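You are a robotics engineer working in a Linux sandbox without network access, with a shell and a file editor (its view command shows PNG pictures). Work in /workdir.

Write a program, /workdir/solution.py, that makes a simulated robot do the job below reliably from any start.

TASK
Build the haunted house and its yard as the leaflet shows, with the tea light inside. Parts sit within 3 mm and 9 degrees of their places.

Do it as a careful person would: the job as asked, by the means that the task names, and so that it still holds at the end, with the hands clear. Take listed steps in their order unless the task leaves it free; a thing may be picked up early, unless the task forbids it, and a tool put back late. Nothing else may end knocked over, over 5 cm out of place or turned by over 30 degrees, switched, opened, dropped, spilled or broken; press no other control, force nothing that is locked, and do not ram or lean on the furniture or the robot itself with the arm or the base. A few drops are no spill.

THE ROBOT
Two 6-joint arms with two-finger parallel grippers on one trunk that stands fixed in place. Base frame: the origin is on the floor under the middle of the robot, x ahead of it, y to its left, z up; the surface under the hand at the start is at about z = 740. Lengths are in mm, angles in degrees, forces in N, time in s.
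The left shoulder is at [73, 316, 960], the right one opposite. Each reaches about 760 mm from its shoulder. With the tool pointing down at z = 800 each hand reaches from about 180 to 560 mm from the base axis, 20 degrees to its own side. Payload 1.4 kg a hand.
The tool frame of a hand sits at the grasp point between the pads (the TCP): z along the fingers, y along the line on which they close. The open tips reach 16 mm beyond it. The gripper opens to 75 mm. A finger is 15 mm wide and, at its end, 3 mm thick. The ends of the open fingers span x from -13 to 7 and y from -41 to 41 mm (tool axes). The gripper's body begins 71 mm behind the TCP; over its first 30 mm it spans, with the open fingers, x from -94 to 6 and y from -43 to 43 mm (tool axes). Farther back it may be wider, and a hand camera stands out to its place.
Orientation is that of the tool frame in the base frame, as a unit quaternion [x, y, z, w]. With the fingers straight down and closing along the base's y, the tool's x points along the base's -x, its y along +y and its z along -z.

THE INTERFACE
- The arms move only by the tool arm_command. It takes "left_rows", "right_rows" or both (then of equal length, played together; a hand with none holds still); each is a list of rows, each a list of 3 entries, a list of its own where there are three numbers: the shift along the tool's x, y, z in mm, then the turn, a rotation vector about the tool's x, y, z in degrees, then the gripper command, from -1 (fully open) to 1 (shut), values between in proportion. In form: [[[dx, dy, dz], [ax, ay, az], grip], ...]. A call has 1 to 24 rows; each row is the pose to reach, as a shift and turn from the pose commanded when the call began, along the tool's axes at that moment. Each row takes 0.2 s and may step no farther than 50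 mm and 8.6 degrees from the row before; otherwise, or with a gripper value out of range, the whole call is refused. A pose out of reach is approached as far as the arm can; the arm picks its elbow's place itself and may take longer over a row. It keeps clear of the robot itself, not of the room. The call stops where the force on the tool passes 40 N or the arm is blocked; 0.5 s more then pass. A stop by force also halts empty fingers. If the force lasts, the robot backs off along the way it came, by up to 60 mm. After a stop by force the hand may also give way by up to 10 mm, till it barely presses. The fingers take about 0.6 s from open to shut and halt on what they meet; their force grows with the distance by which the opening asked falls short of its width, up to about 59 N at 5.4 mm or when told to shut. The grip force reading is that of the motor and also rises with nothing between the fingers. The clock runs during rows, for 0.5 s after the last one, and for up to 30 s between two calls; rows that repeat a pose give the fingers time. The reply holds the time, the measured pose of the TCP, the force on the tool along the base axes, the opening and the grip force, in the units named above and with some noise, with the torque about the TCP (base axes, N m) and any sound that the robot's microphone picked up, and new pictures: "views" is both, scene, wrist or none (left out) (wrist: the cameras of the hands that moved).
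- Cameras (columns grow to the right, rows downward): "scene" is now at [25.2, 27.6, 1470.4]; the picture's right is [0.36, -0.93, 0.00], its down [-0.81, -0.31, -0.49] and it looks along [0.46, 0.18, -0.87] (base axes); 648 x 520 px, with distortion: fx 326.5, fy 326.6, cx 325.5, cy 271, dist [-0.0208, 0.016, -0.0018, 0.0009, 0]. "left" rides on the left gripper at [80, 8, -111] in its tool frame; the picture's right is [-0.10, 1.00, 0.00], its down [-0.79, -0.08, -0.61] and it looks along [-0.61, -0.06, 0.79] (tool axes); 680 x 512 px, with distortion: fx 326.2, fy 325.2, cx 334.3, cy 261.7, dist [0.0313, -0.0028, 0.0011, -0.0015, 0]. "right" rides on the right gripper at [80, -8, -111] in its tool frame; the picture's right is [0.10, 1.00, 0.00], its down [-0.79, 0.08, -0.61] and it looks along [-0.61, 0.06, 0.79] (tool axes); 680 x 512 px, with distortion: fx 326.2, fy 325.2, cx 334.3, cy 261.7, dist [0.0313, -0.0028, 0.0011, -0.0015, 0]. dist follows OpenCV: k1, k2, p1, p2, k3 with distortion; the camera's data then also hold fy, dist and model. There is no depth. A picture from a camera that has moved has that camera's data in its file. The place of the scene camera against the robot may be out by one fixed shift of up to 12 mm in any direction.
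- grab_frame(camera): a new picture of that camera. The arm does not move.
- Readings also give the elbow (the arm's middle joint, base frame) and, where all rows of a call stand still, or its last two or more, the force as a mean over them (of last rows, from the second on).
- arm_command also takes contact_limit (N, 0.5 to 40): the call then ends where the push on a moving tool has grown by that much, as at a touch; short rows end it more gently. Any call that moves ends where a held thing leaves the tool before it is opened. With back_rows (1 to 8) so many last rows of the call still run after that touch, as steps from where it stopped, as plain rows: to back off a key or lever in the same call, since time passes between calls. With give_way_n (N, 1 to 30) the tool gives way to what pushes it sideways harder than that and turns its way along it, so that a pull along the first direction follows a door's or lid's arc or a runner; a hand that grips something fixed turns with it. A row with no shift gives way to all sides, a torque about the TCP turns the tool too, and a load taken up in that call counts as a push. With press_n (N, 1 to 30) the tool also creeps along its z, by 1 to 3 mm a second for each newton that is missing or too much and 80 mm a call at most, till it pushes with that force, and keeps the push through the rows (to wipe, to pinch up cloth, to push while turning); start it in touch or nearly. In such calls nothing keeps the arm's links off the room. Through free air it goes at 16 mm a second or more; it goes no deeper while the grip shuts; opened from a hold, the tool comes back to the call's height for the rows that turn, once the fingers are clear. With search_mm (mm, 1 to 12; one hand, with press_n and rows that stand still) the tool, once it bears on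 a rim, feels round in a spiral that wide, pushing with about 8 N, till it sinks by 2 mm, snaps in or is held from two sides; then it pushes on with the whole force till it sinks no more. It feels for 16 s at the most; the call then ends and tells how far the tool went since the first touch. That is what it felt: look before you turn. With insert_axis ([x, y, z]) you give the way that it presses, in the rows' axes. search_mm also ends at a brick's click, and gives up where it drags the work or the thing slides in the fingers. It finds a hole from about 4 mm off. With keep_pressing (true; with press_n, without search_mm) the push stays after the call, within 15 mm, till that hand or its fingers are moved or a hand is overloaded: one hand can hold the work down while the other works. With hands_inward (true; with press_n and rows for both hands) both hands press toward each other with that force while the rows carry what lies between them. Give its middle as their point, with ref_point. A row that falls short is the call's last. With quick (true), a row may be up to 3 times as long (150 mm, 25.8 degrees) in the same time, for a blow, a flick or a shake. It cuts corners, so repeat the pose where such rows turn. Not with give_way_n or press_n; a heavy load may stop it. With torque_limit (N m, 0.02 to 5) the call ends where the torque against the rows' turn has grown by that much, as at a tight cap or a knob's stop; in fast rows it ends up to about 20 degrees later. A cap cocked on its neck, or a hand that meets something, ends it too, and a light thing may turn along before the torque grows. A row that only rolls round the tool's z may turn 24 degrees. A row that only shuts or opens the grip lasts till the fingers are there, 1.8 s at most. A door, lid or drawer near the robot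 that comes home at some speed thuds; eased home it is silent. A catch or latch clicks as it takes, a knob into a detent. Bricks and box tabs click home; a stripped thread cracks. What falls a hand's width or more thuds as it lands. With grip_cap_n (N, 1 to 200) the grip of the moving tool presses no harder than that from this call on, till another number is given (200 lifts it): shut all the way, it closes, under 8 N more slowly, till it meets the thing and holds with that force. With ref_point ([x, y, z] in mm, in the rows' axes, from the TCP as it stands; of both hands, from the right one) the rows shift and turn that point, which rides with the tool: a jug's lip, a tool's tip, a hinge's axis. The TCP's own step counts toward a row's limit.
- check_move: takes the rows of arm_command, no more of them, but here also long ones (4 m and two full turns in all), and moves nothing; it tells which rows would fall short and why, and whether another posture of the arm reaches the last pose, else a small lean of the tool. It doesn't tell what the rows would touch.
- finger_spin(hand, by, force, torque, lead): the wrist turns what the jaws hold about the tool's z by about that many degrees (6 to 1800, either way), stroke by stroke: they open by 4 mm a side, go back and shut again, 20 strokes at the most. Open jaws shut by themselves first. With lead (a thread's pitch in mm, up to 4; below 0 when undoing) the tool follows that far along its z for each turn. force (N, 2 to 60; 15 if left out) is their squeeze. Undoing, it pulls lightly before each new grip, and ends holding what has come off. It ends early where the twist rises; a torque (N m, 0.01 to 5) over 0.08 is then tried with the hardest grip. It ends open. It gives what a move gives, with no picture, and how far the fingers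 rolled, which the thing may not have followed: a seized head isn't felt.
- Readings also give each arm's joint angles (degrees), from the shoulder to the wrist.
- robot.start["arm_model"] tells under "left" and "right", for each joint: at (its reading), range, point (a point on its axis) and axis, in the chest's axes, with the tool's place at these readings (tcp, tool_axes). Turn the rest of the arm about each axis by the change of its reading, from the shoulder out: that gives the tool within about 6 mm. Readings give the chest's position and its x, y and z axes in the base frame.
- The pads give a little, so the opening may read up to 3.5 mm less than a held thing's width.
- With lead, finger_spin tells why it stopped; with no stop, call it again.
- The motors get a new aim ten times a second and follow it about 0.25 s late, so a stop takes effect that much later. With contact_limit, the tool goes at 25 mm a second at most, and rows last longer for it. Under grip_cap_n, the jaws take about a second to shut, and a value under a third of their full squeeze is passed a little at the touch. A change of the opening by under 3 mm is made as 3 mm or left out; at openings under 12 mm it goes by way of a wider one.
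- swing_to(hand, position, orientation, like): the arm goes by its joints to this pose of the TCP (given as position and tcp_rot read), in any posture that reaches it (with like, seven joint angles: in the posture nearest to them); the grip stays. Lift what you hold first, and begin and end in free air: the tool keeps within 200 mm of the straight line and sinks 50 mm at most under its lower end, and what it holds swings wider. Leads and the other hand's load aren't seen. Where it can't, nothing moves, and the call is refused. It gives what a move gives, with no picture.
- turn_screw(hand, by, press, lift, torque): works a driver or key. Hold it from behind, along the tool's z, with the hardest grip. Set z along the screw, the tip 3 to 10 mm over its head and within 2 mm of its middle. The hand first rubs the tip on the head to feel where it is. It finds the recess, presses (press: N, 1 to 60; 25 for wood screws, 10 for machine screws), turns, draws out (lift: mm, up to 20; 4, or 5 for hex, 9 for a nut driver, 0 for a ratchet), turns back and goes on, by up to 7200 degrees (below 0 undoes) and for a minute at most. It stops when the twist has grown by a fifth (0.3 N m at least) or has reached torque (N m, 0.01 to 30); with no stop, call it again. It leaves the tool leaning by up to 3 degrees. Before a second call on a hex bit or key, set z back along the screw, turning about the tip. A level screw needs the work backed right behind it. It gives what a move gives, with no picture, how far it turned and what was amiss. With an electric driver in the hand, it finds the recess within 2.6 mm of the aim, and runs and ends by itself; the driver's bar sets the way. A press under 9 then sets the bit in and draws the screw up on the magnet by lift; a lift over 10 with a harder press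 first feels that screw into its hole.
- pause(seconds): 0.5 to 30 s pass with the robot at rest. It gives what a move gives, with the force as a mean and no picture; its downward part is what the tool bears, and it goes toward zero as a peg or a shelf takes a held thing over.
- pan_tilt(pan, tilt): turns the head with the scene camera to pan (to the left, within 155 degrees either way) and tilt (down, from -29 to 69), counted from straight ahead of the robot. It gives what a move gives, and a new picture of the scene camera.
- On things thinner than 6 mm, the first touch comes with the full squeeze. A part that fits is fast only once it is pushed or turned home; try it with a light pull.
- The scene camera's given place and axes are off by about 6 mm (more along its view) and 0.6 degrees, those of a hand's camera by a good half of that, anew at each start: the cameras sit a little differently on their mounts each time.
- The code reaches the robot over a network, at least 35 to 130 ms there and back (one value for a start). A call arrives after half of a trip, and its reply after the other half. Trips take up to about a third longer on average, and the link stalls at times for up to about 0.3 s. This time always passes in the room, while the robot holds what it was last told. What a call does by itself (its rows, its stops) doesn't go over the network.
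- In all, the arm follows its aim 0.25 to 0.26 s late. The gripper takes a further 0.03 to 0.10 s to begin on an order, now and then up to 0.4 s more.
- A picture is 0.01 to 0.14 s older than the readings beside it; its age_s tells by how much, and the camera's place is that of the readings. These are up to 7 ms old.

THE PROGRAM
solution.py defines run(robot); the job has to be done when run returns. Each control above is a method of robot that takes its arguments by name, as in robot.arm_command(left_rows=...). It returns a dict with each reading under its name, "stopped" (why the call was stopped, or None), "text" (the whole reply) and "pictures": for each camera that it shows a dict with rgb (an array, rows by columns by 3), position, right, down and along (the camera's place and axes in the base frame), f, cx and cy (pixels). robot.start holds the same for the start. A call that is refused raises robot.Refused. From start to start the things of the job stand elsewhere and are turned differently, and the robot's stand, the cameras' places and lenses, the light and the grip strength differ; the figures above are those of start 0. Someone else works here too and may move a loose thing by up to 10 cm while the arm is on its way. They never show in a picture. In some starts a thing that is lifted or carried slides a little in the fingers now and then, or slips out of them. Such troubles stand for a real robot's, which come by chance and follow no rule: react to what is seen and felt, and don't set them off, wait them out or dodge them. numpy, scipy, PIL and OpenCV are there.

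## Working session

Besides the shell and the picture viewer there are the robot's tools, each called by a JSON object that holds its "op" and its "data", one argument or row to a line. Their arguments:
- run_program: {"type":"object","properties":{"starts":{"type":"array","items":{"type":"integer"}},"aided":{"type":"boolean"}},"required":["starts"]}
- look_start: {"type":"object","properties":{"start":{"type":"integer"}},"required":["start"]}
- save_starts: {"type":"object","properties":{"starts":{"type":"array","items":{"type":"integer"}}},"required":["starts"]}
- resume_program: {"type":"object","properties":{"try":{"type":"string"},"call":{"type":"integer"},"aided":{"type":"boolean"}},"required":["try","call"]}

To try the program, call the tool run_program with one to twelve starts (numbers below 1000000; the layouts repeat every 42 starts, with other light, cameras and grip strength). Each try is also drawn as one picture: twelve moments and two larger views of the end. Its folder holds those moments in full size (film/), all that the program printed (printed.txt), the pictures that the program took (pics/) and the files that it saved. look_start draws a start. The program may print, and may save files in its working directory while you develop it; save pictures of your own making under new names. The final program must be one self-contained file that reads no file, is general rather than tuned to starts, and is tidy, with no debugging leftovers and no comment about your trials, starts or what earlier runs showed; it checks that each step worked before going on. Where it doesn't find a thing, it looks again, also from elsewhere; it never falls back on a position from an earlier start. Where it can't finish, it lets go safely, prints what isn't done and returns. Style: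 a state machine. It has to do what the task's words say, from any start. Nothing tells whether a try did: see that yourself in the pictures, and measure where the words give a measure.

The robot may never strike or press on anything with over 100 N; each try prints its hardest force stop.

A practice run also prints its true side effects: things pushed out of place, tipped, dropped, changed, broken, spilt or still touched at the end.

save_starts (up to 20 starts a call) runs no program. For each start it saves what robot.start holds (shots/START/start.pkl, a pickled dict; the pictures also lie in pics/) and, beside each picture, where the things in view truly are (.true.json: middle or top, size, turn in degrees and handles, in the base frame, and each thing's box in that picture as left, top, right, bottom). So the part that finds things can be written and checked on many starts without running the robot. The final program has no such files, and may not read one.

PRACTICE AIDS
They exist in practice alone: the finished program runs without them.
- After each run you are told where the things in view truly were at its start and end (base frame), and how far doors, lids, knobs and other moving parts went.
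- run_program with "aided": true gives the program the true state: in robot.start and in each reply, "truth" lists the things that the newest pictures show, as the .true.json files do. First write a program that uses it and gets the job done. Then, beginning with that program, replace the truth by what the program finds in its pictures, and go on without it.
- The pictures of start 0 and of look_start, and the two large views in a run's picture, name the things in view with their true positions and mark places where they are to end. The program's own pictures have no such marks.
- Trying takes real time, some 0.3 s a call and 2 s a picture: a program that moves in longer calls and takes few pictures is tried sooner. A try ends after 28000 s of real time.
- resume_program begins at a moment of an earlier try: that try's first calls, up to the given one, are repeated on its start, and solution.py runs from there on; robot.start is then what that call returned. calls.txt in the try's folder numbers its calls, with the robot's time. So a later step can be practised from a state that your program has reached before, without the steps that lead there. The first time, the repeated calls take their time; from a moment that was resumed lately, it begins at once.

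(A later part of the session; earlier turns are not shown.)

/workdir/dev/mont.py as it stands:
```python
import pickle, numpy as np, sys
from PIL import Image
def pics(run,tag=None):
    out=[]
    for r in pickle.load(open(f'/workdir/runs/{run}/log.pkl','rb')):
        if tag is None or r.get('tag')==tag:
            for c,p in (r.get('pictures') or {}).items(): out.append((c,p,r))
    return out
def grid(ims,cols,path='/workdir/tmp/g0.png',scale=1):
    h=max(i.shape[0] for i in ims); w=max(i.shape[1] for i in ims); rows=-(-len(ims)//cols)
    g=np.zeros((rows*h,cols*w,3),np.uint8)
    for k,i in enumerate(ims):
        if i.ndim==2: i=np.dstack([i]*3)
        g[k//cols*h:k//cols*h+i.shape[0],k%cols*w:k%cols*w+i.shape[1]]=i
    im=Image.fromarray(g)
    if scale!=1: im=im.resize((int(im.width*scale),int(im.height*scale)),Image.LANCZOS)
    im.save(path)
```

```bash
cd /workdir/dev; cat src/65_finding.py src/45_eyes.py
```

```text
# --------------------------------------------------------------------------
# Finding the things
# --------------------------------------------------------------------------

TABLE = np.array([(200, -560), (700, 600)])
NOWHERE = shift(z=-500)
IN_SLOT = [0.5, 0.2, 0.2, 0.5, 0.2, 0.2]
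LOOSE_IN_PLACE = np.array([1.5, 1.5, 2.5, 3, 2.5, 2])
BOARD_MOVES, LOOSE_MOVES = [8, 8, 0, 0, 0, 4], [6, 6, 2, 3, 3, 7]


@dataclass
class Search:
    """How a thing is sought in a picture from afar."""
    side: tuple  # the range of y where it is sought first
    yaws: range
    candidates: int
    spread: list
    alike: tuple = (np.eye(4),)  # poses in which it looks much the same


RACK_YAWS, ROOF_ALIKE = range(-114, -65, 6), (np.eye(4), flat(9, 0, 0, 180))
SEARCHES = {
    "base": Search((-200, 300), range(0, 360, 8), 2, [8, 8, 0.1, 0.05, 0.05, 4], tuple(turn(2, [0, 90, 180, 270]))),
    "left rack": Search((100, 560), RACK_YAWS, 3, [8, 8, 0.1, 0.05, 0.05, 4]),
    "right rack": Search((-480, 0), RACK_YAWS, 3, [8, 8, 0.1, 0.05, 0.05, 4]),
    "left roof board": Search((-480, 100), range(0, 180, 12), 4, [5, 5, 3, 4, 4, 7], ROOF_ALIKE),
    "right roof board": Search((-480, 100), range(0, 180, 12), 4, [5, 5, 3, 4, 4, 7], ROOF_ALIKE),
    "tea light": Search((-520, 100), range(1), 6, [4, 4, 5, 6, 6, 0]),
}


class Missing(Trouble):
    """A thing is not where it was."""

    def __init__(self, name):
        super().__init__(f"the {name} is not where it was")
        self.name = name


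class Finder:
    def __init__(self, robot, belief, arms, eyes):
        self.robot, self.belief, self.arms, self.eyes = robot, belief, arms, eyes
        for name in SEARCHES:
            belief.put(name, None, NOWHERE, [0] * 6)
        for name, spot in STOCK.items():
            belief.put(name, spot.board, spot.place, IN_SLOT)
        belief.keep_out = [(np.eye(4), np.array([(200, -900, 0), (1200, 900, 885.0)]))]
        self.behind, self.front = None, None

    def search(self, picture, name, widely):
        """Seek a thing in one picture: near where it last was, or else on its side of the table."""
        search, last = SEARCHES[name], self.belief.pose(name)
        area, yaws = np.c_[TABLE[:, 0], search.side], search.yaws
        if widely:
            area, yaws = TABLE, range(0, 360, yaws.step) if len(yaws) > 1 else yaws
        elif last[2, 3] > 0:
            area = last[:2, 3] + [[-130], [130]]
            yaws = heading(last) + np.arange(-42, 43, 6) if name in RACKS else yaws
        poses = self.eyes.likely_poses(picture, name, area, TOP - 4 * (name == "tea light"), yaws, search.candidates, 40)
        others = np.array([self.belief.pose(other)[:3, 3] for other in LOOSE if other != name])
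        poses = [pose @ alike for pose in poses for alike in search.alike
                 if name in BOARDS or norm(others - pose[:3, 3]).min() > 45]
        return self.eyes.choose(picture, name, poses, search.spread)

    def overviews(self):
        """Pictures of the whole table: from the head with the arms out of its way, then from elsewhere."""
        self.arms.park_both()
        yield self.eyes.take("scene")
        for pan in (0, -25, 25):
            yield Picture("scene", self.robot.pan_tilt(pan=pan, tilt=58)["pictures"]["scene"])
        for hand in SIDE:
            self.arms.park(hand, np.array([15, 0, 80, 80, 90, 0.0]))
            yield self.eyes.take(hand)
            self.arms.park(hand)

    def survey(self, names):
        """Find things from afar; gives those that were not found."""
        for attempt, picture in enumerate(self.overviews()):
            for name in (name for name in BOARDS if name not in names):
                self.eyes.find(picture, name, BOARD_MOVES)
            names = [name for name in names if not self.search(picture, name, attempt > 0)]
            if not names:
                break
        if not set(names) & set(BOARDS):
            self.fence_in()
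        return names

    def fence_in(self):
        """Keep the arms high wherever other things may stand: behind the boards and beside the kit."""
        corners = {name: footprint(name, self.belief.pose(name)) for name in SEARCHES if self.belief.pose(name)[2, 3] > 0}
        if self.behind is None:
            x = np.mean([self.belief.pose(rack)[0, 3] for rack in RACKS])
            self.front = min(corners[rack][:, 0].min() for rack in RACKS)
            foot = max(x + 185, corners["base"][:, 0].max() + 35)
            self.behind = [(self.belief.pose("left rack"), np.array([(-200, 170, -50), (170, 500, 115.0)])),
                           (shift(foot, 0, TABLE_Z) @ turn(1, 25), np.array([(0, -1200, 0), (600, 1200, 330.0)]))]
        across = np.concatenate(list(corners.values()))[:, 1]
        self.belief.keep_out = self.behind + [(np.eye(4), np.array([(200, low, 0), (1200, high, 860.0)])) for low, high in (
            (across.max() + 120, 1200), (-1200, across.min() - 120))]

    def view(self, hand, views):
        """Take a picture from the first of some tool poses that the hand can get to."""
        for tool in views[:5]:
            try:
                self.arms.go(hand, tool)
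                return self.eyes.take(hand)
            except NoRoute:
                continue
        return None

    def boards_in(self, picture, without=None):
        return {name: self.eyes.find(picture, name, BOARD_MOVES, without=without) for name in BOARDS}

    def calibrate(self, hand, wanted=4):
        """Learn an arm's errors from pictures of its fingers and of the base in unlike postures."""
        used, good = [self.belief.arms[hand].joints], 0
        for _ in range(wanted + 3):
            tools, _, postures = self.eyes.viewpoints(hand, self.belief.pose("base")[:3, 3], (250, 340), elevations=(42, 90))
            unlike = np.min([norm((postures - q) * (0.5, 1, 1, 1, 1, 0.5)) for q in used], 0)
            tools = tools[np.argsort(abs(unlike - 60) + norm(postures - used[-1]) / 8)[:100]]
            picture = self.view(hand, tools[Room(self.belief).clearance(hand, tools, alone=True, rough=True) > 27])
            if picture is None:
                continue
            used.append(self.belief.arms[hand].joints)
            if good < 2:
                self.eyes.fingers(picture)
            good += bool(self.boards_in(picture)["base"])
            if good == wanted:
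                return
        raise Missing("base")

    def strayed(self, names):
        """Those of some loose things that the head's camera should see where they were, and does not."""
        picture, before = self.eyes.take("scene"), self.belief.P.copy()
        for name in names:
            self.belief.loosen(name, [2, 2, 1, 0, 0, 2])
        fits = {name: self.eyes.thing(picture, name) for name in names}
        self.belief.P = before
        return {name for name, fit in fits.items() if fit is not None and fit.share < 0.45}

    def close_views(self, name, count, distances=(170, 250), elevations=(45, 90)):
        """Pictures of a thing from nearby, by the nearer hand first."""
        middle = apply(self.belief.pose(name), SKINS[kind_of(name)]).mean(0)
        for hand in sorted(SIDE, key=lambda hand: -SIDE[hand] * middle[1]):
            for _ in range(count):
                picture = self.view(hand, self.eyes.best_views(hand, middle, [name], distances, elevations, alone=True))
                if picture is not None:
                    yield picture

    def examine(self, name):
        """A close look at a loose thing, which may lie either way round, and aslant on a board's edge."""
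        search, last = SEARCHES[name], self.belief.pose(name)
        level = [flat(*last[:2, 3], TOP + 0.5, heading(last)) @ alike for alike in search.alike]
        aslant = [pose @ shift(z=10) @ turn(2, way) @ turn(0, 20) @ turn(2, -way) @ shift(z=-10)
                  for pose in level for way in range(0, 360, 60)]
        lower = [shift(z=-BOARD) @ pose for pose in level]
        for picture in self.close_views(name, 2):
            self.boards_in(picture)
            spread = np.multiply(search.spread, (1, 1, 1.5, 1.2, 1.2, 1))
            fit = (self.eyes.choose(picture, name, level, spread, 0.75)
                   or self.eyes.choose(picture, name, level + lower + aslant, spread, 0.6))
            if fit:
                pose = self.belief.pose(name)
                support = min((TABLE_Z, TOP), key=lambda z: abs(z - pose[2, 3]))
                if tilt_of(pose) < 6 and abs(pose[2, 3] - support) < 5:
                    self.belief.put(name, None, flat(*pose[:2, 3], support, heading(pose)), np.multiply(spread, 0.3))
                    self.eyes.find(picture, name)
                return
        raise Missing(name)

    def offset(self, picture, name):
        """How far a piece is seen from the place it was put in, as distance and angle; None if the picture cannot tell."""
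        belief = self.belief
        if not self.eyes.find(picture, belief.things[name].parent, BOARD_MOVES, without=name):
            return None
        before = belief.x.copy(), belief.P.copy()
        belief.loosen(name, LOOSE_IN_PLACE * (1, 1, 1, 1, 1, name != "tea light"))
        fit = self.eyes.find(picture, name)
        middle = shift(*SKINS[kind_of(name)].mean(0))
        offset, doubt = gap(belief.things[name].nominal @ middle, belief.local(name) @ middle), belief.spread(name)[2]
        belief.x, belief.P = before
        if fit:
            return offset if doubt < 1.4 else None
        return None if fit is None or fit.share > 0.35 else (math.inf, math.inf)

    def sits(self, picture, name):
        """Whether a piece is seen in the place it was put in; None if the picture cannot tell."""
        offset = self.offset(picture, name)
        return offset and bool(offset[0] < 2.9 and offset[1] < 6)

    def confirm(self, name, cameras=()):
        """Whether a piece sits where it was put; None if no picture can tell.

        It is looked at from where the hands are and, if need be, from elsewhere.
        """
        against = 0
        for picture in itertools.chain(map(self.eyes.take, cameras), self.close_views(name, 2, (170, 300), (20, 70))):
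            sits = self.sits(picture, name)
            if sits:
                self.eyes.find(picture, name)
                return True
            against += sits is not None
            if against > 2:
                break
        return False if against else None

    def displaced(self, names):
        """Those of the pieces on the base that are seen to be out of their places."""
        verdicts = {name: set() for name in names}
        for picture in self.close_views("base", 1, (230, 320), (30, 60)):
            for name in (name for name in names if True not in verdicts[name]):
                verdicts[name].add(self.sits(picture, name))
        return [name for name in names if verdicts[name] - {None} == {False} and self.confirm(name) is False]


class Eyes:
    def __init__(self, robot, belief, rng):
        self.robot, self.belief, self.rng = robot, belief, rng
        self.lenses = {camera: Lens(data) for camera, data in robot.start["pictures"].items()}

    def take(self, camera):
        return Picture(camera, self.robot.grab_frame(camera=camera)["pictures"][camera])

    def match(self, picture, edges, relation, least_share, floor=None):
        """Fit edges to a picture; None if they are not in view."""
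        T, H, prior = self.belief.predict(relation)
        if len(edges) < 12 or edges.in_picture(picture, T)[2].sum() < 8:
            return None
        fit = fine_fit(picture, edges, T, prior, coarse_fit(picture, edges, T, prior, self.rng))
        fit.found, fit.lesson = fit.share > least_share and fit.surprise < 60, (relation, H, prior)
        if floor is not None:
            gained = inv(fit.covariance) - inv(prior)
            fit.covariance = inv(inv(prior) + gained @ inv(np.eye(6) + np.diag(np.square(floor)) @ gained))
        return fit

    def accept(self, fit):
        if fit:
            self.belief.learn(*fit.lesson, fit.pose, fit.covariance)
        return fit

    def fingers(self, picture):
        hand = picture.camera
        return self.accept(self.match(picture, finger_edges(self.belief.arms[hand].opening),
                                      lambda x: inv(self.belief.mount(hand, x)), 0.5))

    def thing(self, picture, name, without=None, least_share=0.5):
        """Fit a thing, with the pieces that stand in it, where it is believed to be."""
        belief, room = self.belief, Room(self.belief)
        view = belief.camera(picture)
        names = [name] + [child for child in belief.children(name) if child != without]
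        edges = Edges.join([room.edges_seen(part, view, picture.camera, picture).moved(
            inv(room.poses[name]) @ room.poses[part]) for part in names])
        fit = self.match(picture, edges, lambda x: inv(belief.camera(picture, x)) @ belief.pose(name, x),
                         least_share, [0.4] * 3 + [0.15] * 3 if len(names) > 1 else None)
        if fit and name in LOOSE:
            fit.found = all(gap(view @ fit.pose, room.poses[other])[0] > 30 for other in LOOSE if other != name)
        return fit

    def find(self, picture, name, moves=None, frame=np.eye(4), without=None):
        """Learn where a thing is. If it fits poorly, it is also sought as far round as it may have moved."""
        fit = self.thing(picture, name, without)
        if fit is not None and moves is not None and (fit.share < 0.75 or fit.surprise > 25):
            before = self.belief.P.copy()
            self.belief.loosen(name, moves, frame)
            wider = self.thing(picture, name, without)
            sure = wider and (name in BOARDS or wider.share > 0.68 and wider.amount > 25)
            if sure and wider.share > fit.share + (0.1 if fit.surprise < 25 else -0.03):
                return self.accept(wider)
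            self.belief.P = before
        return self.accept(fit)

    def likely_poses(self, picture, name, area, level, yaws, count, apart):
        """The upright poses within an area that fit a picture best, judged coarsely."""
        belief = self.belief
        view, middle = belief.camera(picture), np.mean(area, 0)
        parts = [(name, np.eye(4))] + [(child, belief.local(child)) for child in belief.children(name)]
        blur = 8 if kind_of(name) in ("base", "rack") else 4
        step = 0.65 * blur * norm(view[:3, 3] - (*middle, level)) / picture.focal[0]
        spots = np.array([shift(x, y, level) for x in np.arange(area[0][0], area[1][0], step)
                          for y in np.arange(area[0][1], area[1][1], step)])
        poses, scores = [], []
        for yaw in yaws:
            eye = inv(flat(*middle, level, yaw)) @ view
            edges = Edges.join([facing_edges(SHAPES[kind_of(part)], (inv(local) @ eye)[:3, 3]).moved(local)
                                for part, local in parts])
            poses.append(spots @ turn(2, yaw))
            scores.append(edge_scores(picture, edges, inv(view) @ poses[-1], blur, 20 * blur))
        poses, scores, best = np.concatenate(poses), np.concatenate(scores), []
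        for _ in range(count):
            best.append(poses[scores.argmax()])
            scores[norm(poses[:, :2, 3] - best[-1][:2, 3]) < apart] = -9
        return best

    def choose(self, picture, name, poses, spread, least_share=0.5):
        """Put a thing at the one of several poses where it fits the picture best; gives that fit."""
        belief, rated = self.belief, []
        before = belief.things[name].parent, belief.local(name), spread
        for pose in poses:
            belief.put(name, None, pose, spread)
            fit = self.thing(picture, name, least_share=least_share)
            if fit:
                rated.append((fit.share * min(fit.amount, 30), fit, pose))
        if not rated:
            belief.put(name, *before)
            return None
        _, fit, pose = max(rated, key=lambda entry: entry[0])
        belief.put(name, None, pose, np.multiply(spread, (10, 10, 1, 1, 1, 5)))
        fit.lesson = (fit.lesson[0], *belief.predict(fit.lesson[0])[1:])
        return self.accept(fit)

    def viewpoints(self, hand, target, distances, count=5000, elevations=(12, 90)):
        """Reachable tool poses from which the hand's camera has a point in its clear field."""
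        rng, mount = self.rng, camera_mount(hand)
        rise = np.degrees(np.arcsin(rng.uniform(*np.sin(np.radians(elevations)), count)))
        views = (shift(*target) @ turn(2, rng.uniform(0, 360, count)) @ turn(0, 90 + rise)
                 @ twist(np.outer(-rng.uniform(*distances, count), np.eye(6)[2]))
                 @ turn(2, rng.uniform(0, 360, count)) @ turn(0, -rng.uniform(8, 20, count)))
        tools = views @ inv(mount)
        postures = self.belief.postures(hand, tools)
        good = slack(postures) > 7
        return tools[good], views[good], postures[good]

    def best_views(self, hand, target, names, distances, elevations=(12, 90), facing=None, alone=False):
        """Free tool poses that show the named things, the most telling first."""
        room = Room(self.belief)
        tools, views, postures = self.viewpoints(hand, target, distances, elevations=elevations)
        effort = norm((postures - room.postures[hand]) * (1, 1, 1, 0.5, 0.5, 0.3)) / 100
        aslant = 0 if facing is None else 1 - abs(unit(views[:, :3, 3] - target) @ facing)
        order = np.argsort(0.5 * effort + 2 * aslant + self.rng.uniform(0, 1, len(tools)))
        free = []
        for batch in np.array_split(order[:600], 12):
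            if len(free) < 24 and len(batch):
                free += list(batch[room.clearance(hand, tools[batch], alone=alone, rough=True) > 20])
        rated = []
        for i in free[:24]:
            room.suppose(hand, tools[i])
            gain = sum(self.gain(room, name, views[i], hand) for name in names)
            rated.append((gain - effort[i], i))
        return [tools[i] for _, i in sorted(rated, reverse=True)]

    def gain(self, room, name, view, camera):
        """How much a picture would tell about where a thing is."""
        lens, T = self.lenses[camera], inv(view) @ room.poses[name]
        edges = room.edges_seen(name, view, camera, lens)
        if len(edges) < 12:
            return -5.0
        _, normals, weights = edges.in_picture(lens, T)
        J = np.einsum("ni,nia->na", normals, pixel_jacobian(lens, edges, T))
        J *= np.maximum(self.belief.spread(name), [0.3] * 3 + [0.1] * 3)
        return np.linalg.slogdet(np.eye(6) + (J.T * weights) @ J / (0.35 + weights.sum() / 300))[1] / 2
```

```bash
cd /workdir/dev; cat src/80_job.py; ls ../runs/035_start449 | head -30; ls ../runs/035_start449/pics | head -20
```

```text
# --------------------------------------------------------------------------
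# The job, as a state machine
# --------------------------------------------------------------------------

MOST_TROUBLES, MOST_FITTINGS, MOST_INSPECTIONS = 8, 3, 3


class State(Enum):
    SURVEY = auto()
    CALIBRATE = auto()
    EXAMINE = auto()
    ARRANGE = auto()
    PLAN = auto()
    PICK = auto()
    CARRY = auto()
    FIT = auto()
    RELEASE = auto()
    CHECK = auto()
    RECOVER = auto()
    RETRIEVE = auto()
    INSPECT = auto()
    FINISH = auto()
    END = auto()


class Job:
    def __init__(self, robot):
        rng = np.random.default_rng(1)
        self.robot, self.belief = robot, Belief()
        self.arms, self.eyes = Arms(robot, self.belief, rng), Eyes(robot, self.belief, rng)
        self.finder = Finder(robot, self.belief, self.arms, self.eyes)
        self.spots = STOCK | {name: LYING for name in LOOSE}
        self.planner = Planner(self.belief, self.spots)
        self.todo, self.undone = list(LEAFLET), []
        self.missing, self.unexamined, self.uncalibrated = list(SEARCHES), set(LOOSE), list(SIDE)
        self.arranged, self.inspections = False, 0
        self.troubles, self.tried = Counter(), {name: [] for name in LEAFLET}
        self.slide = self.hop = self.hand = self.fitting = self.trouble = None
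        self.misfits = []  # the spots and manners in which the held piece has not gone in

    def run(self):
        state = State.SURVEY
        while state is not State.END:
            state = self.step(state)
        self.report()

    def report(self):
        if self.undone + self.todo:
            print("Not done:", ", ".join(self.undone + self.todo))
        else:
            print("The haunted house and its yard are built.")

    def step(self, state):
        try:
            return getattr(self, state.name.lower())()
        except (Trouble, self.robot.Refused, ValueError) as trouble:
            print(f"{state.name.lower()}: {trouble}")
            self.trouble = trouble
            blamed = trouble.name if isinstance(trouble, Missing) and trouble.name in LOOSE else self.current()
            self.troubles[blamed] += 1
            if self.troubles[blamed] > MOST_TROUBLES + 4:
                return State.END if state is State.FINISH else State.FINISH
            return State.RECOVER

    def current(self):
        return self.todo[0] if self.todo else None

    def holding(self):
        return self.hand is not None and self.hand.holds()

    def give_up(self, name):
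        """Leave a piece out, and with it those that rest on it."""
        if name in self.todo:
            self.todo.remove(name)
            self.undone.append(name)
        for other in (other for other, spot in LEAFLET.items() if name in spot.mates):
            self.give_up(other)

    def write_off(self, name):
        print("not found:", name)
        self.belief.put(name, None, NOWHERE, [0] * 6)
        self.give_up(name)

    def survey(self):
        hopeless = [name for name in self.missing if name in LOOSE and self.troubles[name] >= MOST_TROUBLES]
        self.unexamined |= set(self.missing) & set(LOOSE)
        lost = self.finder.survey([name for name in self.missing if name not in hopeless])
        if set(lost) & set(BOARDS):
            print("not found:", ", ".join(lost))
            return State.FINISH
        for name in lost + hopeless:
            self.write_off(name)
        self.missing = []
        return State.CALIBRATE

    def calibrate(self):
        while self.uncalibrated:
            self.finder.calibrate(self.uncalibrated[0])
            self.uncalibrated.pop(0)
        return State.EXAMINE

    def examine(self):
        """Look closely at the loose things that have been moved, or may have been."""
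        lying = set(self.planner.lying())
        if lying - self.unexamined:
            self.unexamined |= self.finder.strayed(lying - self.unexamined)
        for name in sorted(self.unexamined & lying):
            self.finder.examine(name)
            self.unexamined.discard(name)
        if self.holding():
            return State.CARRY
        return State.PLAN if self.arranged else State.ARRANGE

    def arrange(self):
        """Draw the base, or a rack, nearer where the arms could not do the rest well."""
        rest = self.todo, self.finder.front
        self.slide = self.slide or self.planner.rack_slide(*rest) or self.planner.base_slide(*rest)
        if self.slide is None:
            self.arranged = True
            return State.PLAN
        for name in self.planner.swept(self.slide):
            self.hop = self.planner.next_hop(name, self.tried[name], aside=True)
            return State.PICK
        slide, self.slide = self.slide, None
        handle = self.planner.handle(slide)
        if handle is None:
            raise NoWay(f"no way to hold the {slide.board}")
        self.hand = Hand(self.finder, handle.start.hand, handle.start.name, handle.start.grasps[handle.index])
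        self.hand.take_hold(0)
        self.planner.slid[slide.board] += 1
        self.unexamined.update(Room(self.belief).lying_on(slide.board))
        self.hand.drag(slide.board, slide.goal)
        if not self.hand.sight():
            raise Missing(slide.board)
        return State.EXAMINE

    def plan(self):
        if self.troubles[self.current()] >= MOST_TROUBLES:
            self.give_up(self.current())
        if not self.todo:
            return State.INSPECT
        if self.spots[self.current()] is LEAFLET[self.current()] and self.finder.confirm(self.current()):
            self.todo.remove(self.current())
            return State.PLAN
        self.slide = self.planner.rack_slide(self.todo, self.finder.front)
        if self.slide:
            return State.ARRANGE
        name = self.planner.in_the_way(self.current())
        self.hop = self.planner.next_hop(name or self.current(), self.tried[name or self.current()], aside=bool(name))
        return State.PICK

    def pick(self):
        start, index = self.hop.start, self.hop.index
        self.hand = Hand(self.finder, start.hand, start.name, start.grasps[index])
        self.fitting, self.misfits = None, []
        self.tried[start.name].append((start.hand, index))
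        self.hand.take_hold(start.manner(index))
        place = self.belief.things[start.name].nominal
        self.hand.attach()
        if self.spots[start.name] is LEAFLET[start.name] and start.spot.joint == "lap":
            self.fitting = Fitting(self.hand, LEAFLET[start.name], place, 0)
            if self.fitting.engaged():
                return State.FIT
        if not self.hand.draw_out(start.spot, start.spot.stroke):
            self.hand.leave(start.spot, place)
            raise Trouble(f"the {start.name} binds")
        return State.CARRY

    def carry(self):
        end, manner = self.planner.end_for(self.hop, self.misfits)
        self.fitting = Fitting(self.hand, end.spot, end.pose, manner)
        self.fitting.arrive()
        return State.FIT

    def fit(self):
        fitting = self.fitting
        for attempt in range(MOST_FITTINGS):
            fitting.measure(from_elsewhere=attempt > 1)
            if fitting.insert() or not fitting.back_out():
                return State.RELEASE
        self.misfits.append((fitting.spot, fitting.manner))
        if fitting.spot.joint != "pegs":
            self.unexamined.update(self.planner.lying())
        raise Trouble(f"the {fitting.name} does not go in")

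    def release(self):
        self.spots[self.hand.name] = self.fitting.spot
        self.hand.leave(self.fitting.spot, self.fitting.pose)
        return State.CHECK

    def check(self):
        name, fitting = self.hand.name, self.fitting
        if fitting.spot.joint == "flat":
            self.unexamined.add(name)
            return State.EXAMINE
        if not self.finder.confirm(name, [camera for camera in (fitting.watcher, fitting.side) if camera]):
            self.belief.loosen(name, LOOSE_IN_PLACE)
            raise Trouble(f"the {name} does not sit in its place")
        if fitting.spot is LEAFLET[name]:
            self.todo.remove(name)
        return State.EXAMINE

    def recover(self):
        """Get the hand free, and go on from what the trouble has left."""
        if isinstance(self.trouble, NoRoute) and self.hand is not None:
            with suppress(NoRoute):
                self.arms.park(OTHER[self.hand.side])
        if self.holding() and not self.hand.grips():
            return State.RETRIEVE
        if self.holding() and self.fitting and self.fitting.engaged():
            return State.RELEASE
        if self.holding():
            self.hand.get_clear(self.fitting.spot if self.fitting else self.hop.start.spot)
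        elif self.hand is not None and self.arms.grips[self.hand.side] == 1:
            self.hand.let_go()
            self.hand.withdraw()
        if isinstance(self.trouble, NoRoute):
            self.arms.park_both()
        if isinstance(self.trouble, NoWay):
            self.arranged, self.slide = False, None
            if self.troubles[self.current()] > 1:
                self.missing = self.planner.lying()
        if isinstance(self.trouble, Missing):
            self.missing = [name for name in SEARCHES if name == self.trouble.name or name in self.missing]
            self.arranged &= self.trouble.name != "base"
        return State.SURVEY if self.missing else State.CALIBRATE

    def retrieve(self):
        """Find a piece that has slipped from the fingers: in the joint that it was over, or else on the table."""
        name, last = self.hand.name, self.belief.pose(self.hand.name)
        self.belief.attach(name, None, LOOSE_IN_PLACE)
        self.hand.let_go()
        self.hand.withdraw()
        for station in filter(None, (self.hop.start, self.fitting)):
            spot = station.spot
            if spot.board and gap(self.belief.pose(spot.board) @ station.pose, last)[0] < spot.stroke + 30:
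                self.belief.put(name, spot.board, station.pose, SEATED)
                if self.finder.confirm(name):
                    self.spots[name] = self.spots[name] if station is self.hop.start else spot
                    return State.PLAN
        self.spots[name] = LYING
        if name in LOOSE:
            self.belief.put(name, None, flat(*last[:2, 3], TOP, 0), LOOSE_MOVES)
            self.missing.append(name)
            return State.SURVEY
        self.write_off(name)
        return State.PLAN

    def inspect(self):
        """Look over the whole work; a piece that has come out of its place is fitted anew, unless others rest on it."""
        self.inspections += 1
        built = [name for name in LEAFLET if name not in self.undone]
        for name in self.finder.displaced(built):
            covered = name == "tea light" or any(name in LEAFLET[other].mates for other in built)
            self.belief.loosen(name, LOOSE_IN_PLACE)
            (self.undone if covered or self.inspections >= MOST_INSPECTIONS else self.todo).append(name)
        return State.PLAN if self.todo else State.FINISH

    def finish(self):
        if self.holding():
            self.hand.set_down()
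        self.arms.park_both()
        return State.END


def run(robot):
    Job(robot).run()
calls.pkl
calls.txt
ck_0136.pkl
ck_0142.pkl
ck_0189.pkl
ck_0236.pkl
ck_0253.pkl
ck_0260.pkl
ck_0277.pkl
ck_0283.pkl
ck_0311.pkl
ck_0321.pkl
ck_0347.pkl
ck_0354.pkl
ck_0406.pkl
ck_0413.pkl
ck_0438.pkl
ck_0447.pkl
ck_0471.pkl
ck_0478.pkl
ck_0519.pkl
ck_0526.pkl
ck_0544.pkl
ck_0551.pkl
ck_0597.pkl
ck_0643.pkl
ck_0688.pkl
ck_0733.pkl
ck_0781.pkl
ck_0828.pkl
000_left.json
000_left.png
000_right.json
000_right.png
000_scene.json
000_scene.png
004_scene.json
004_scene.png
007_left.json
007_left.png
009_left.json
009_left.png
012_left.json
012_left.png
014_left.json
014_left.png
018_right.json
018_right.png
021_right.json
021_right.png
```

```bash
cd /workdir/dev; ls ../runs/035_start449 | grep -v ck_; ls ../runs | tail -30; cat show.py | head -60; cat replay.py; cat harness.py
```

```text
calls.pkl
calls.txt
film
film.png
fit_0003.pkl
fit_0005.pkl
fit_0007.pkl
fit_0009.pkl
fit_0011.pkl
fit_0014.pkl
fit_0016.pkl
fit_0018.pkl
fit_0020.pkl
fit_0022.pkl
fit_0024.pkl
fit_0026.pkl
fit_0029.pkl
fit_0031.pkl
fit_0035.pkl
fit_0038.pkl
fit_0040.pkl
fit_0044.pkl
fit_0046.pkl
fit_0050.pkl
fit_0053.pkl
fit_0055.pkl
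fit_0058.pkl
fit_0061.pkl
fit_0065.pkl
fit_0068.pkl
fit_0070.pkl
fit_0074.pkl
fit_0078.pkl
fit_0082.pkl
fit_0084.pkl
fit_0088.pkl
fit_0092.pkl
fit_0096.pkl
fit_0098.pkl
fit_0102.pkl
fit_0104.pkl
fit_0107.pkl
fit_0111.pkl
fit_0113.pkl
fit_0117.pkl
fit_0119.pkl
fit_0122.pkl
fit_0125.pkl
fit_0127.pkl
fit_0130.pkl
fit_0133.pkl
fit_0136.pkl
fit_0138.pkl
fit_0140.pkl
fit_0145.pkl
fit_0146.pkl
fit_0149.pkl
fit_0150.pkl
fit_0152.pkl
fit_0153.pkl
fit_0155.pkl
fit_0156.pkl
fit_0159.pkl
fit_0160.pkl
fit_0163.pkl
fit_0164.pkl
fit_0166.pkl
fit_0167.pkl
fit_0169.pkl
fit_0170.pkl
fit_0174.pkl
fit_0175.pkl
fit_0178.pkl
fit_0179.pkl
fit_0181.pkl
fit_0182.pkl
fit_0184.pkl
fit_0185.pkl
fit_0189.pkl
fit_0192.pkl
fit_0193.pkl
fit_0196.pkl
fit_0197.pkl
fit_0199.pkl
fit_0200.pkl
fit_0202.pkl
fit_0203.pkl
fit_0206.pkl
fit_0207.pkl
fit_0210.pkl
fit_0211.pkl
fit_0213.pkl
fit_0214.pkl
fit_0216.pkl
fit_0217.pkl
fit_0221.pkl
fit_0222.pkl
fit_0225.pkl
fit_0226.pkl
fit_0228.pkl
fit_0229.pkl
fit_0231.pkl
fit_0232.pkl
fit_0236.pkl
fit_0241.pkl
fit_0242.pkl
fit_0245.pkl
fit_0246.pkl
fit_0253.pkl
fit_0255.pkl
fit_0257.pkl
fit_0264.pkl
fit_0265.pkl
fit_0268.pkl
fit_0269.pkl
fit_0271.pkl
fit_0272.pkl
fit_0276.pkl
fit_0279.pkl
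fit_0281.pkl
fit_0287.pkl
fit_0288.pkl
fit_0292.pkl
fit_0293.pkl
fit_0299.pkl
fit_0300.pkl
fit_0302.pkl
fit_0303.pkl
fit_0305.pkl
fit_0306.pkl
fit_0310.pkl
fit_0313.pkl
fit_0315.pkl
fit_0326.pkl
fit_0327.pkl
fit_0330.pkl
fit_0331.pkl
fit_0335.pkl
fit_0336.pkl
fit_0338.pkl
fit_0339.pkl
fit_0341.pkl
fit_0342.pkl
fit_0346.pkl
fit_0349.pkl
fit_0351.pkl
fit_0358.pkl
fit_0359.pkl
fit_0365.pkl
fit_0366.pkl
fit_0372.pkl
fit_0373.pkl
fit_0375.pkl
fit_0376.pkl
fit_0378.pkl
fit_0379.pkl
fit_0381.pkl
fit_0382.pkl
fit_0384.pkl
fit_0385.pkl
fit_0388.pkl
fit_0389.pkl
fit_0394.pkl
fit_0395.pkl
fit_0397.pkl
fit_0398.pkl
fit_0400.pkl
fit_0401.pkl
fit_0405.pkl
fit_0409.pkl
fit_0411.pkl
fit_0416.pkl
fit_0417.pkl
fit_0429.pkl
fit_0430.pkl
fit_0432.pkl
fit_0433.pkl
fit_0437.pkl
fit_0441.pkl
fit_0443.pkl
fit_0451.pkl
fit_0452.pkl
fit_0462.pkl
fit_0463.pkl
fit_0465.pkl
fit_0466.pkl
fit_0470.pkl
fit_0473.pkl
fit_0475.pkl
fit_0482.pkl
fit_0483.pkl
fit_0486.pkl
fit_0487.pkl
fit_0489.pkl
fit_0490.pkl
fit_0492.pkl
fit_0493.pkl
fit_0495.pkl
fit_0496.pkl
fit_0498.pkl
fit_0499.pkl
fit_0503.pkl
fit_0504.pkl
fit_0507.pkl
fit_0508.pkl
fit_0510.pkl
fit_0511.pkl
fit_0513.pkl
fit_0514.pkl
fit_0518.pkl
fit_0522.pkl
fit_0524.pkl
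fit_0529.pkl
fit_0530.pkl
fit_0538.pkl
fit_0539.pkl
fit_0543.pkl
fit_0547.pkl
fit_0549.pkl
fit_0555.pkl
fit_0556.pkl
fit_0559.pkl
fit_0560.pkl
fit_0562.pkl
fit_0563.pkl
fit_0565.pkl
fit_0566.pkl
fit_0569.pkl
fit_0570.pkl
fit_0573.pkl
fit_0574.pkl
fit_0576.pkl
fit_0577.pkl
fit_0579.pkl
fit_0580.pkl
fit_0584.pkl
fit_0585.pkl
fit_0588.pkl
fit_0589.pkl
fit_0591.pkl
fit_0592.pkl
fit_0594.pkl
fit_0595.pkl
fit_0601.pkl
fit_0602.pkl
fit_0605.pkl
fit_0606.pkl
fit_0608.pkl
fit_0609.pkl
fit_0611.pkl
fit_0612.pkl
fit_0615.pkl
fit_0616.pkl
fit_0619.pkl
fit_0620.pkl
fit_0622.pkl
fit_0623.pkl
fit_0625.pkl
fit_0626.pkl
fit_0630.pkl
fit_0631.pkl
fit_0634.pkl
fit_0635.pkl
fit_0637.pkl
fit_0638.pkl
fit_0640.pkl
fit_0641.pkl
fit_0646.pkl
fit_0647.pkl
fit_0650.pkl
fit_0651.pkl
fit_0653.pkl
fit_0654.pkl
fit_0656.pkl
fit_0657.pkl
fit_0660.pkl
fit_0661.pkl
fit_0664.pkl
fit_0665.pkl
fit_0667.pkl
fit_0668.pkl
fit_0670.pkl
fit_0671.pkl
fit_0675.pkl
fit_0676.pkl
fit_0679.pkl
fit_0680.pkl
fit_0682.pkl
fit_0683.pkl
fit_0685.pkl
fit_0686.pkl
fit_0691.pkl
fit_0692.pkl
fit_0695.pkl
fit_0696.pkl
fit_0698.pkl
fit_0699.pkl
fit_0701.pkl
fit_0702.pkl
fit_0705.pkl
fit_0706.pkl
fit_0709.pkl
fit_0710.pkl
fit_0712.pkl
fit_0713.pkl
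fit_0715.pkl
fit_0716.pkl
fit_0720.pkl
fit_0721.pkl
fit_0724.pkl
fit_0725.pkl
fit_0727.pkl
fit_0728.pkl
fit_0730.pkl
fit_0731.pkl
fit_0738.pkl
fit_0739.pkl
fit_0742.pkl
fit_0743.pkl
fit_0745.pkl
fit_0746.pkl
fit_0748.pkl
fit_0749.pkl
fit_0752.pkl
fit_0753.pkl
fit_0756.pkl
fit_0757.pkl
fit_0759.pkl
fit_0760.pkl
fit_0762.pkl
fit_0763.pkl
fit_0768.pkl
fit_0769.pkl
fit_0772.pkl
fit_0773.pkl
fit_0775.pkl
fit_0776.pkl
fit_0778.pkl
fit_0779.pkl
fit_0785.pkl
fit_0786.pkl
fit_0789.pkl
fit_0790.pkl
fit_0792.pkl
fit_0793.pkl
fit_0795.pkl
fit_0796.pkl
fit_0799.pkl
fit_0800.pkl
fit_0803.pkl
fit_0804.pkl
fit_0806.pkl
fit_0807.pkl
fit_0809.pkl
fit_0810.pkl
fit_0815.pkl
fit_0816.pkl
fit_0819.pkl
fit_0820.pkl
fit_0822.pkl
fit_0823.pkl
fit_0825.pkl
fit_0826.pkl
fit_0831.pkl
fit_0832.pkl
fit_0835.pkl
fit_0836.pkl
fit_0838.pkl
fit_0839.pkl
fit_0841.pkl
fit_0842.pkl
fit_0848.pkl
fit_0851.pkl
fit_0853.pkl
fit_0861.pkl
fit_0862.pkl
fit_0868.pkl
fit_0869.pkl
fit_0875.pkl
fit_0876.pkl
fit_0879.pkl
fit_0880.pkl
fit_0884.pkl
fit_0885.pkl
fit_0887.pkl
fit_0889.pkl
fit_0896.pkl
fit_0897.pkl
fit_0905.pkl
fit_0906.pkl
fit_0910.pkl
fit_0913.pkl
fit_0915.pkl
fit_0923.pkl
fit_0924.pkl
fit_0928.pkl
fit_0929.pkl
fit_0935.pkl
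fit_0936.pkl
fit_0938.pkl
fit_0939.pkl
fit_0941.pkl
fit_0942.pkl
fit_0946.pkl
fit_0949.pkl
fit_0951.pkl
fit_0957.pkl
fit_0958.pkl
fit_0963.pkl
fit_0964.pkl
fit_0966.pkl
fit_0967.pkl
fit_0969.pkl
fit_0970.pkl
fit_0974.pkl
fit_0977.pkl
fit_0979.pkl
fit_0989.pkl
fit_0990.pkl
fit_0999.pkl
fit_1000.pkl
fit_1004.pkl
log.txt
pics
printed.txt
solution.py
030_start374
030_start377
030_start392
031_start421
031_start422
031_start423
031_start424
031_start425
031_start426
031_start428
031_start429
031_start430
031_start432
031_start433
031_start435
032_start435
033_start435
034_start435
035_start437
035_start438
035_start439
035_start441
035_start442
035_start443
035_start444
035_start445
035_start446
035_start448
035_start449
035_start450
"""show.py RUN_DIR_PREFIX n[:x,y,w] ... : the program's pictures with the fitted edges"""
import sys,cv2,glob,pickle,re,numpy as np
from mont import grid
run=sorted(glob.glob(f'/workdir/runs/{sys.argv[1]}'))[-1]
calls=[l.split() for l in open(run+'/calls.txt')]
pics=sorted(glob.glob(run+'/pics/*.png'),key=lambda p:int(p.split('/')[-1].split('_')[0]))
ims=[]
for a in sys.argv[2:]:
    if '=' in a: continue
    n,*crop=a.split(':'); n=int(n)
    try: cam,marks=pickle.load(open(f'{run}/fit_{n:04d}.pkl','rb'))
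    except FileNotFoundError: marks=[]
    G=[int(c[0]) for c in calls if c[-1] in('grab_frame','pan_tilt')]; f=pics[G.index(n)-len(G)]
    im=cv2.imread(f)[...,::-1]
    if crop and crop[0]=='a' or (crop and crop[0][0].isalpha()):
        P=np.concatenate([m[0] for m in marks if crop[0]=='a' or crop[0] in m[2]]); c=(P.min(0)+P.max(0))/2; w=int(max(np.ptp(P[:,0]),np.ptp(P[:,1])*4/3)*1.3+70); x,y=int(c[0]-w/2),int(c[1]-w*3/8)
    elif crop: x,y,w=map(int,crop[0].split(','))
    else: x,y,w=0,0,680
    k=720/w; im=cv2.warpAffine(im,np.array([[k,0,-x*k+(k-1)/2],[0,k,-y*k+(k-1)/2]]),(720,540),flags=cv2.INTER_CUBIC)
    if 'plain=1' not in sys.argv:
      for px,ok,label in marks:
        for u,v in ((px-(x,y))*k+(k-1)/2).round().astype(int):
            if 0<=u<719 and 0<=v<539: im[v:v+2-(k<1.5),u:u+2-(k<1.5)]=(0,255,0) if ok else (255,0,0)
    cv2.putText(im,str(n),(5,20),0,0.7,(255,255,0),2); ims.append(im)
grid(ims,2 if 1<len(ims)<5 else min(3,len(ims)),scale=1 if len(ims)<5 else 0.72)
"""replay.py SRC_DIR RUN [hookfile]: feeds a recorded try to the code that made it"""
import sys,os,glob,json,pickle,shutil,types
src,RUN=sys.argv[1],glob.glob(f'/workdir/runs/{sys.argv[2]}')[0]
d=f'/tmp/replay/{sys.argv[2]}'; shutil.rmtree(d,ignore_errors=True); os.makedirs(d)
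os.environ['OMP_NUM_THREADS']='1'; os.environ['OPENBLAS_NUM_THREADS']='1'
code='\n\n\n'.join(open(f).read().strip('\n') for f in sorted(glob.glob(f'/workdir/dev/{src}/*.py')))
open(d+'/core.py','w').write(code); core=types.ModuleType('core'); sys.modules['core']=core; exec(compile(code,d+'/core.py','exec'),core.__dict__)
sys.path.insert(0,'/workdir/dev'); os.chdir(d)
from harness import *
import harness
from PIL import Image
calls=pickle.load(open(RUN+'/calls.pkl','rb'))
pics=[p for p in sorted(glob.glob(RUN+'/pics/*.png'),key=lambda p:int(p.split('/')[-1].split('_')[0])) if not p.split('/')[-1].startswith('000')]
picof=dict(zip([c[0] for c in calls if c[1] in('grab_frame','pan_tilt')],pics))
def data(path):
    x={k:np.array(v) if isinstance(v,list) else v for k,v in json.load(open(path[:-4]+'.json')).items()}; x['rgb']=np.array(Image.open(path)); return x
class Diverged(Exception): pass
class Rep:
    class Refused(Exception): pass
    def __init__(s,n): s.n=n; s.start=calls[n-1][3]
    def __getattr__(s,k):
        def g(**kw):
            n,kk,_,r=calls[s.n]; s.n+=1
            if kk!=k: raise Diverged(f'{n}: {k} for {kk}')
            return r|({'pictures':{picof[n][:-4].split('_')[-1]:data(picof[n])}} if n in picof else {})
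        return g
if len(sys.argv)>3: exec(open('/workdir/dev/'+sys.argv[3]).read())
first,last=(int(v) for v in (sys.argv[4:6] or (0,99999)))
cks=[c for c in sorted(glob.glob(RUN+'/ck_*.pkl')) if first<=int(c[-8:-4])<=last]
for ck in cks:
    n=int(ck[-8:-4]); R=Counted(Rep(n),n); J,state,_=restore(ck,R); JOB[0]=J
    if state.name not in START: continue
    try:
        while True:
            STATE[0]=state; log(state.name,J.current()); state=J.step(state)
            if state.name in('PLAN','ARRANGE','CARRY','END','RECOVER','FINISH'): break
    except (Diverged,IndexError) as e: print('diverged',e)
"""development only: counts calls, logs fits and steps, saves checkpoints"""
import os; os.environ['OMP_NUM_THREADS']='1'; os.environ['OPENBLAS_NUM_THREADS']='1'
from load import *
import traceback, functools, resource
cv2.setNumThreads(1)
LOG=[None]; NOW=[0.0,0]
def log(*a):
    if LOG[0] is None: LOG[0]=open('log.txt','a',buffering=1)
    print(f'{NOW[0]:6.1f} #{NOW[1]}',*a,file=LOG[0])
core.print=lambda *a:(log('PRINT',*a),print(f'{NOW[0]:.0f}',*a))
def r1(v): return '['+' '.join(f'{x:.1f}' for x in v)+']'
class Counted:
    def __init__(s,robot,n=0): s._r=robot; s.n=n; s.start=robot.start; s.Refused=robot.Refused; s.last=robot.start; s.log=[]; s.seen={}; s.note(robot.start)
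    def note(s,r):
        for x in r.get('truth') or []:
            key=(x['name'],*x['centre'],x.get('yaw'),x.get('tilt'))
            if key not in s.seen and NOW[0]>=0: s.seen[key]=1; log('      TRUTH',x['name'],x['centre'],'yaw',x.get('yaw'),'tilt',x.get('tilt'))
    def __getattr__(s,k):
        f=getattr(s._r,k)
        def g(*a,**kw):
            r=f(*a,**kw); s.n+=1; s.last=r; NOW[:]=r.get('t',NOW[0]),s.n; s.note(r)
            s.log.append((s.n,k,kw,{a:b for a,b in r.items() if a not in('pictures','text')}))
            if r.get('heard'): log('      SOUND',r['heard'])
            return r
        return g
def save(obj,name):
    class P(pickle.Pickler):
        def persistent_id(s,o): return 'robot' if isinstance(o,Counted) else None
    P(open(name,'wb')).dump(obj)
def restore(name,robot):
    class U(pickle.Unpickler):
        def persistent_load(s,p): return robot
    return U(open(name,'rb')).load()
def wrap(cls,name):
    def deco(g):
        f=getattr(cls,name); setattr(cls,name,lambda self,*a,**k:g(f,self,*a,**k))
    return deco
@wrap(Eyes,'take')
def _(f,self,camera):
    p=f(self,camera); p.n=self.robot.n; p.state=(self.belief.x.copy(),); return p
@wrap(Eyes,'thing')
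def _(f,self,picture,name,*a,**k):
    self.label=name
    try: return f(self,picture,name,*a,**k)
    finally: self.label='fingers'
@wrap(Eyes,'match')
def _(f,self,picture,edges,relation,*a,**k):
    T0=relation(self.belief.x); fit=f(self,picture,edges,relation,*a,**k); label=getattr(self,'label','fingers')
    if fit is not None:
        fit.info=(picture,edges,label,untwist(inv(T0)@fit.pose))
        log(f'        ({picture.camera[0]} {label}: sh {fit.share:.2f} am {fit.amount:.0f} su {fit.surprise:.0f} d {r1(fit.info[3])})')
    return fit
@wrap(Eyes,'accept')
def _(f,self,fit):
    if fit is not None:
        picture,edges,label,d=fit.info; n=getattr(picture,'n',NOW[1])
        log(f'      {picture.camera[0]} {label}: {"ok" if fit else "NO"} sh {fit.share:.2f} am {fit.amount:.0f} su {fit.surprise:.0f} d {r1(d)}')
        picture.marks=getattr(picture,'marks',[])+[(picture.project(apply(fit.pose,edges.points)).astype(np.float32),bool(fit),label)]
        pickle.dump((picture.camera,picture.marks),open(f'fit_{n:04d}.pkl','wb'))
    return f(self,fit)
@wrap(Arms,'play')
def _(f,self,hand,aims,**k):
    try: return f(self,hand,aims,**k)
    finally:
        a=self.belief.arms[hand]; F=JOB[0].fitting; who=sys._getframe(2).f_code.co_name+'<'+sys._getframe(3).f_code.co_name
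        extra=''
        if STATE[0] is State.FIT and F.side==hand and F.hand.holds():
            extra='state '+r1(F.state())
            if F.manner: extra+=' edge '+r1(F.leading(F.state()))
        log(f'    {hand[0]} {who} rows {len(aims)} lag {r1(self.aims[hand][:3,3]-a.reading[:3,3])} w {a.opening:.1f} F {r1(self.robot.last.get(hand+'_contact_force',[0]))} {extra}')
@wrap(Fitting,'glance')
def _(f,self):
    s=f(self); who=sys._getframe(2).f_code.co_name
    log(f'  GLANCE {who} {self.name} aim {r1(self.aim)} read {r1(self.leading(self.state()))} seen {r1(self.leading(s))} state {r1(s)}'); return s
@wrap(Fitting,'insert')
def _(f,self):
    t=NOW[0]; r=f(self); log(f'  INSERT {self.name} {self.side} {self.spot.joint} manner {self.manner} {"OK" if r else "FAIL"} {NOW[0]-t:.0f}s'); return r
@wrap(Hand,'draw_out')
def _(f,self,*a):
    r=f(self,*a); log(f'    drawn {self.name} {r}'); return r
@wrap(Finder,'strayed')
def _(f,self,names):
    o=f(self,names); log('    strayed',sorted(o),'of',sorted(names)); return o
@wrap(Finder,'offset')
def _(f,self,picture,name):
    o=f(self,picture,name); log('    offset',name,None if o is None else r1(o)); return o
JOB=[None]; STATE=[None]
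def drive(robot,prepare=None,limit=1e9,resume=None):
    R=Counted(robot); state=State.SURVEY
    if resume: J,state,R.n=restore(resume,R); J.belief.read(robot.start)
    else: J=Job(R)
    JOB[0]=J
    if prepare: state=prepare(J) or state
    try:
        while state is not State.END:
            if state in (State.PLAN,State.ARRANGE,State.CARRY,State.INSPECT): save((J,state,R.n),f'ck_{R.n:04d}.pkl')
            if NOW[0]>limit and state in (State.PLAN,State.RECOVER,State.ARRANGE): state=State.FINISH
            STATE[0]=state; log(state.name,J.current(),f'cpu {time.process_time():.0f}'); new=J.step(state)
            if state in (State.PLAN,State.ARRANGE) and new is State.PICK:
                h=J.hop; log('  hop',h.start.name,h.start.hand,f'grasp {h.index} cost {h.cost:.1f}','to place' if h.end.spot is LEAFLET[h.start.name] else f'to stop {h.end.spot.board} {r1(h.end.spot.place[:2,3])}')
            if state in (State.SURVEY,State.EXAMINE,State.ARRANGE) and J.planner.lying():
                for n in SEARCHES: T=J.belief.pose(n); log('  at',n,r1(T[:3,3]),f'yaw {heading(T):.1f} tilt {tilt_of(T):.1f}')
            state=new
        J.report()
    except Exception:
        log(traceback.format_exc()); print(traceback.format_exc()[-600:])
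    pickle.dump(R.log,open('calls.pkl','wb'))
    log('end rss',resource.getrusage(resource.RUSAGE_SELF).ru_maxrss//1024,'cpu',time.process_time())
```

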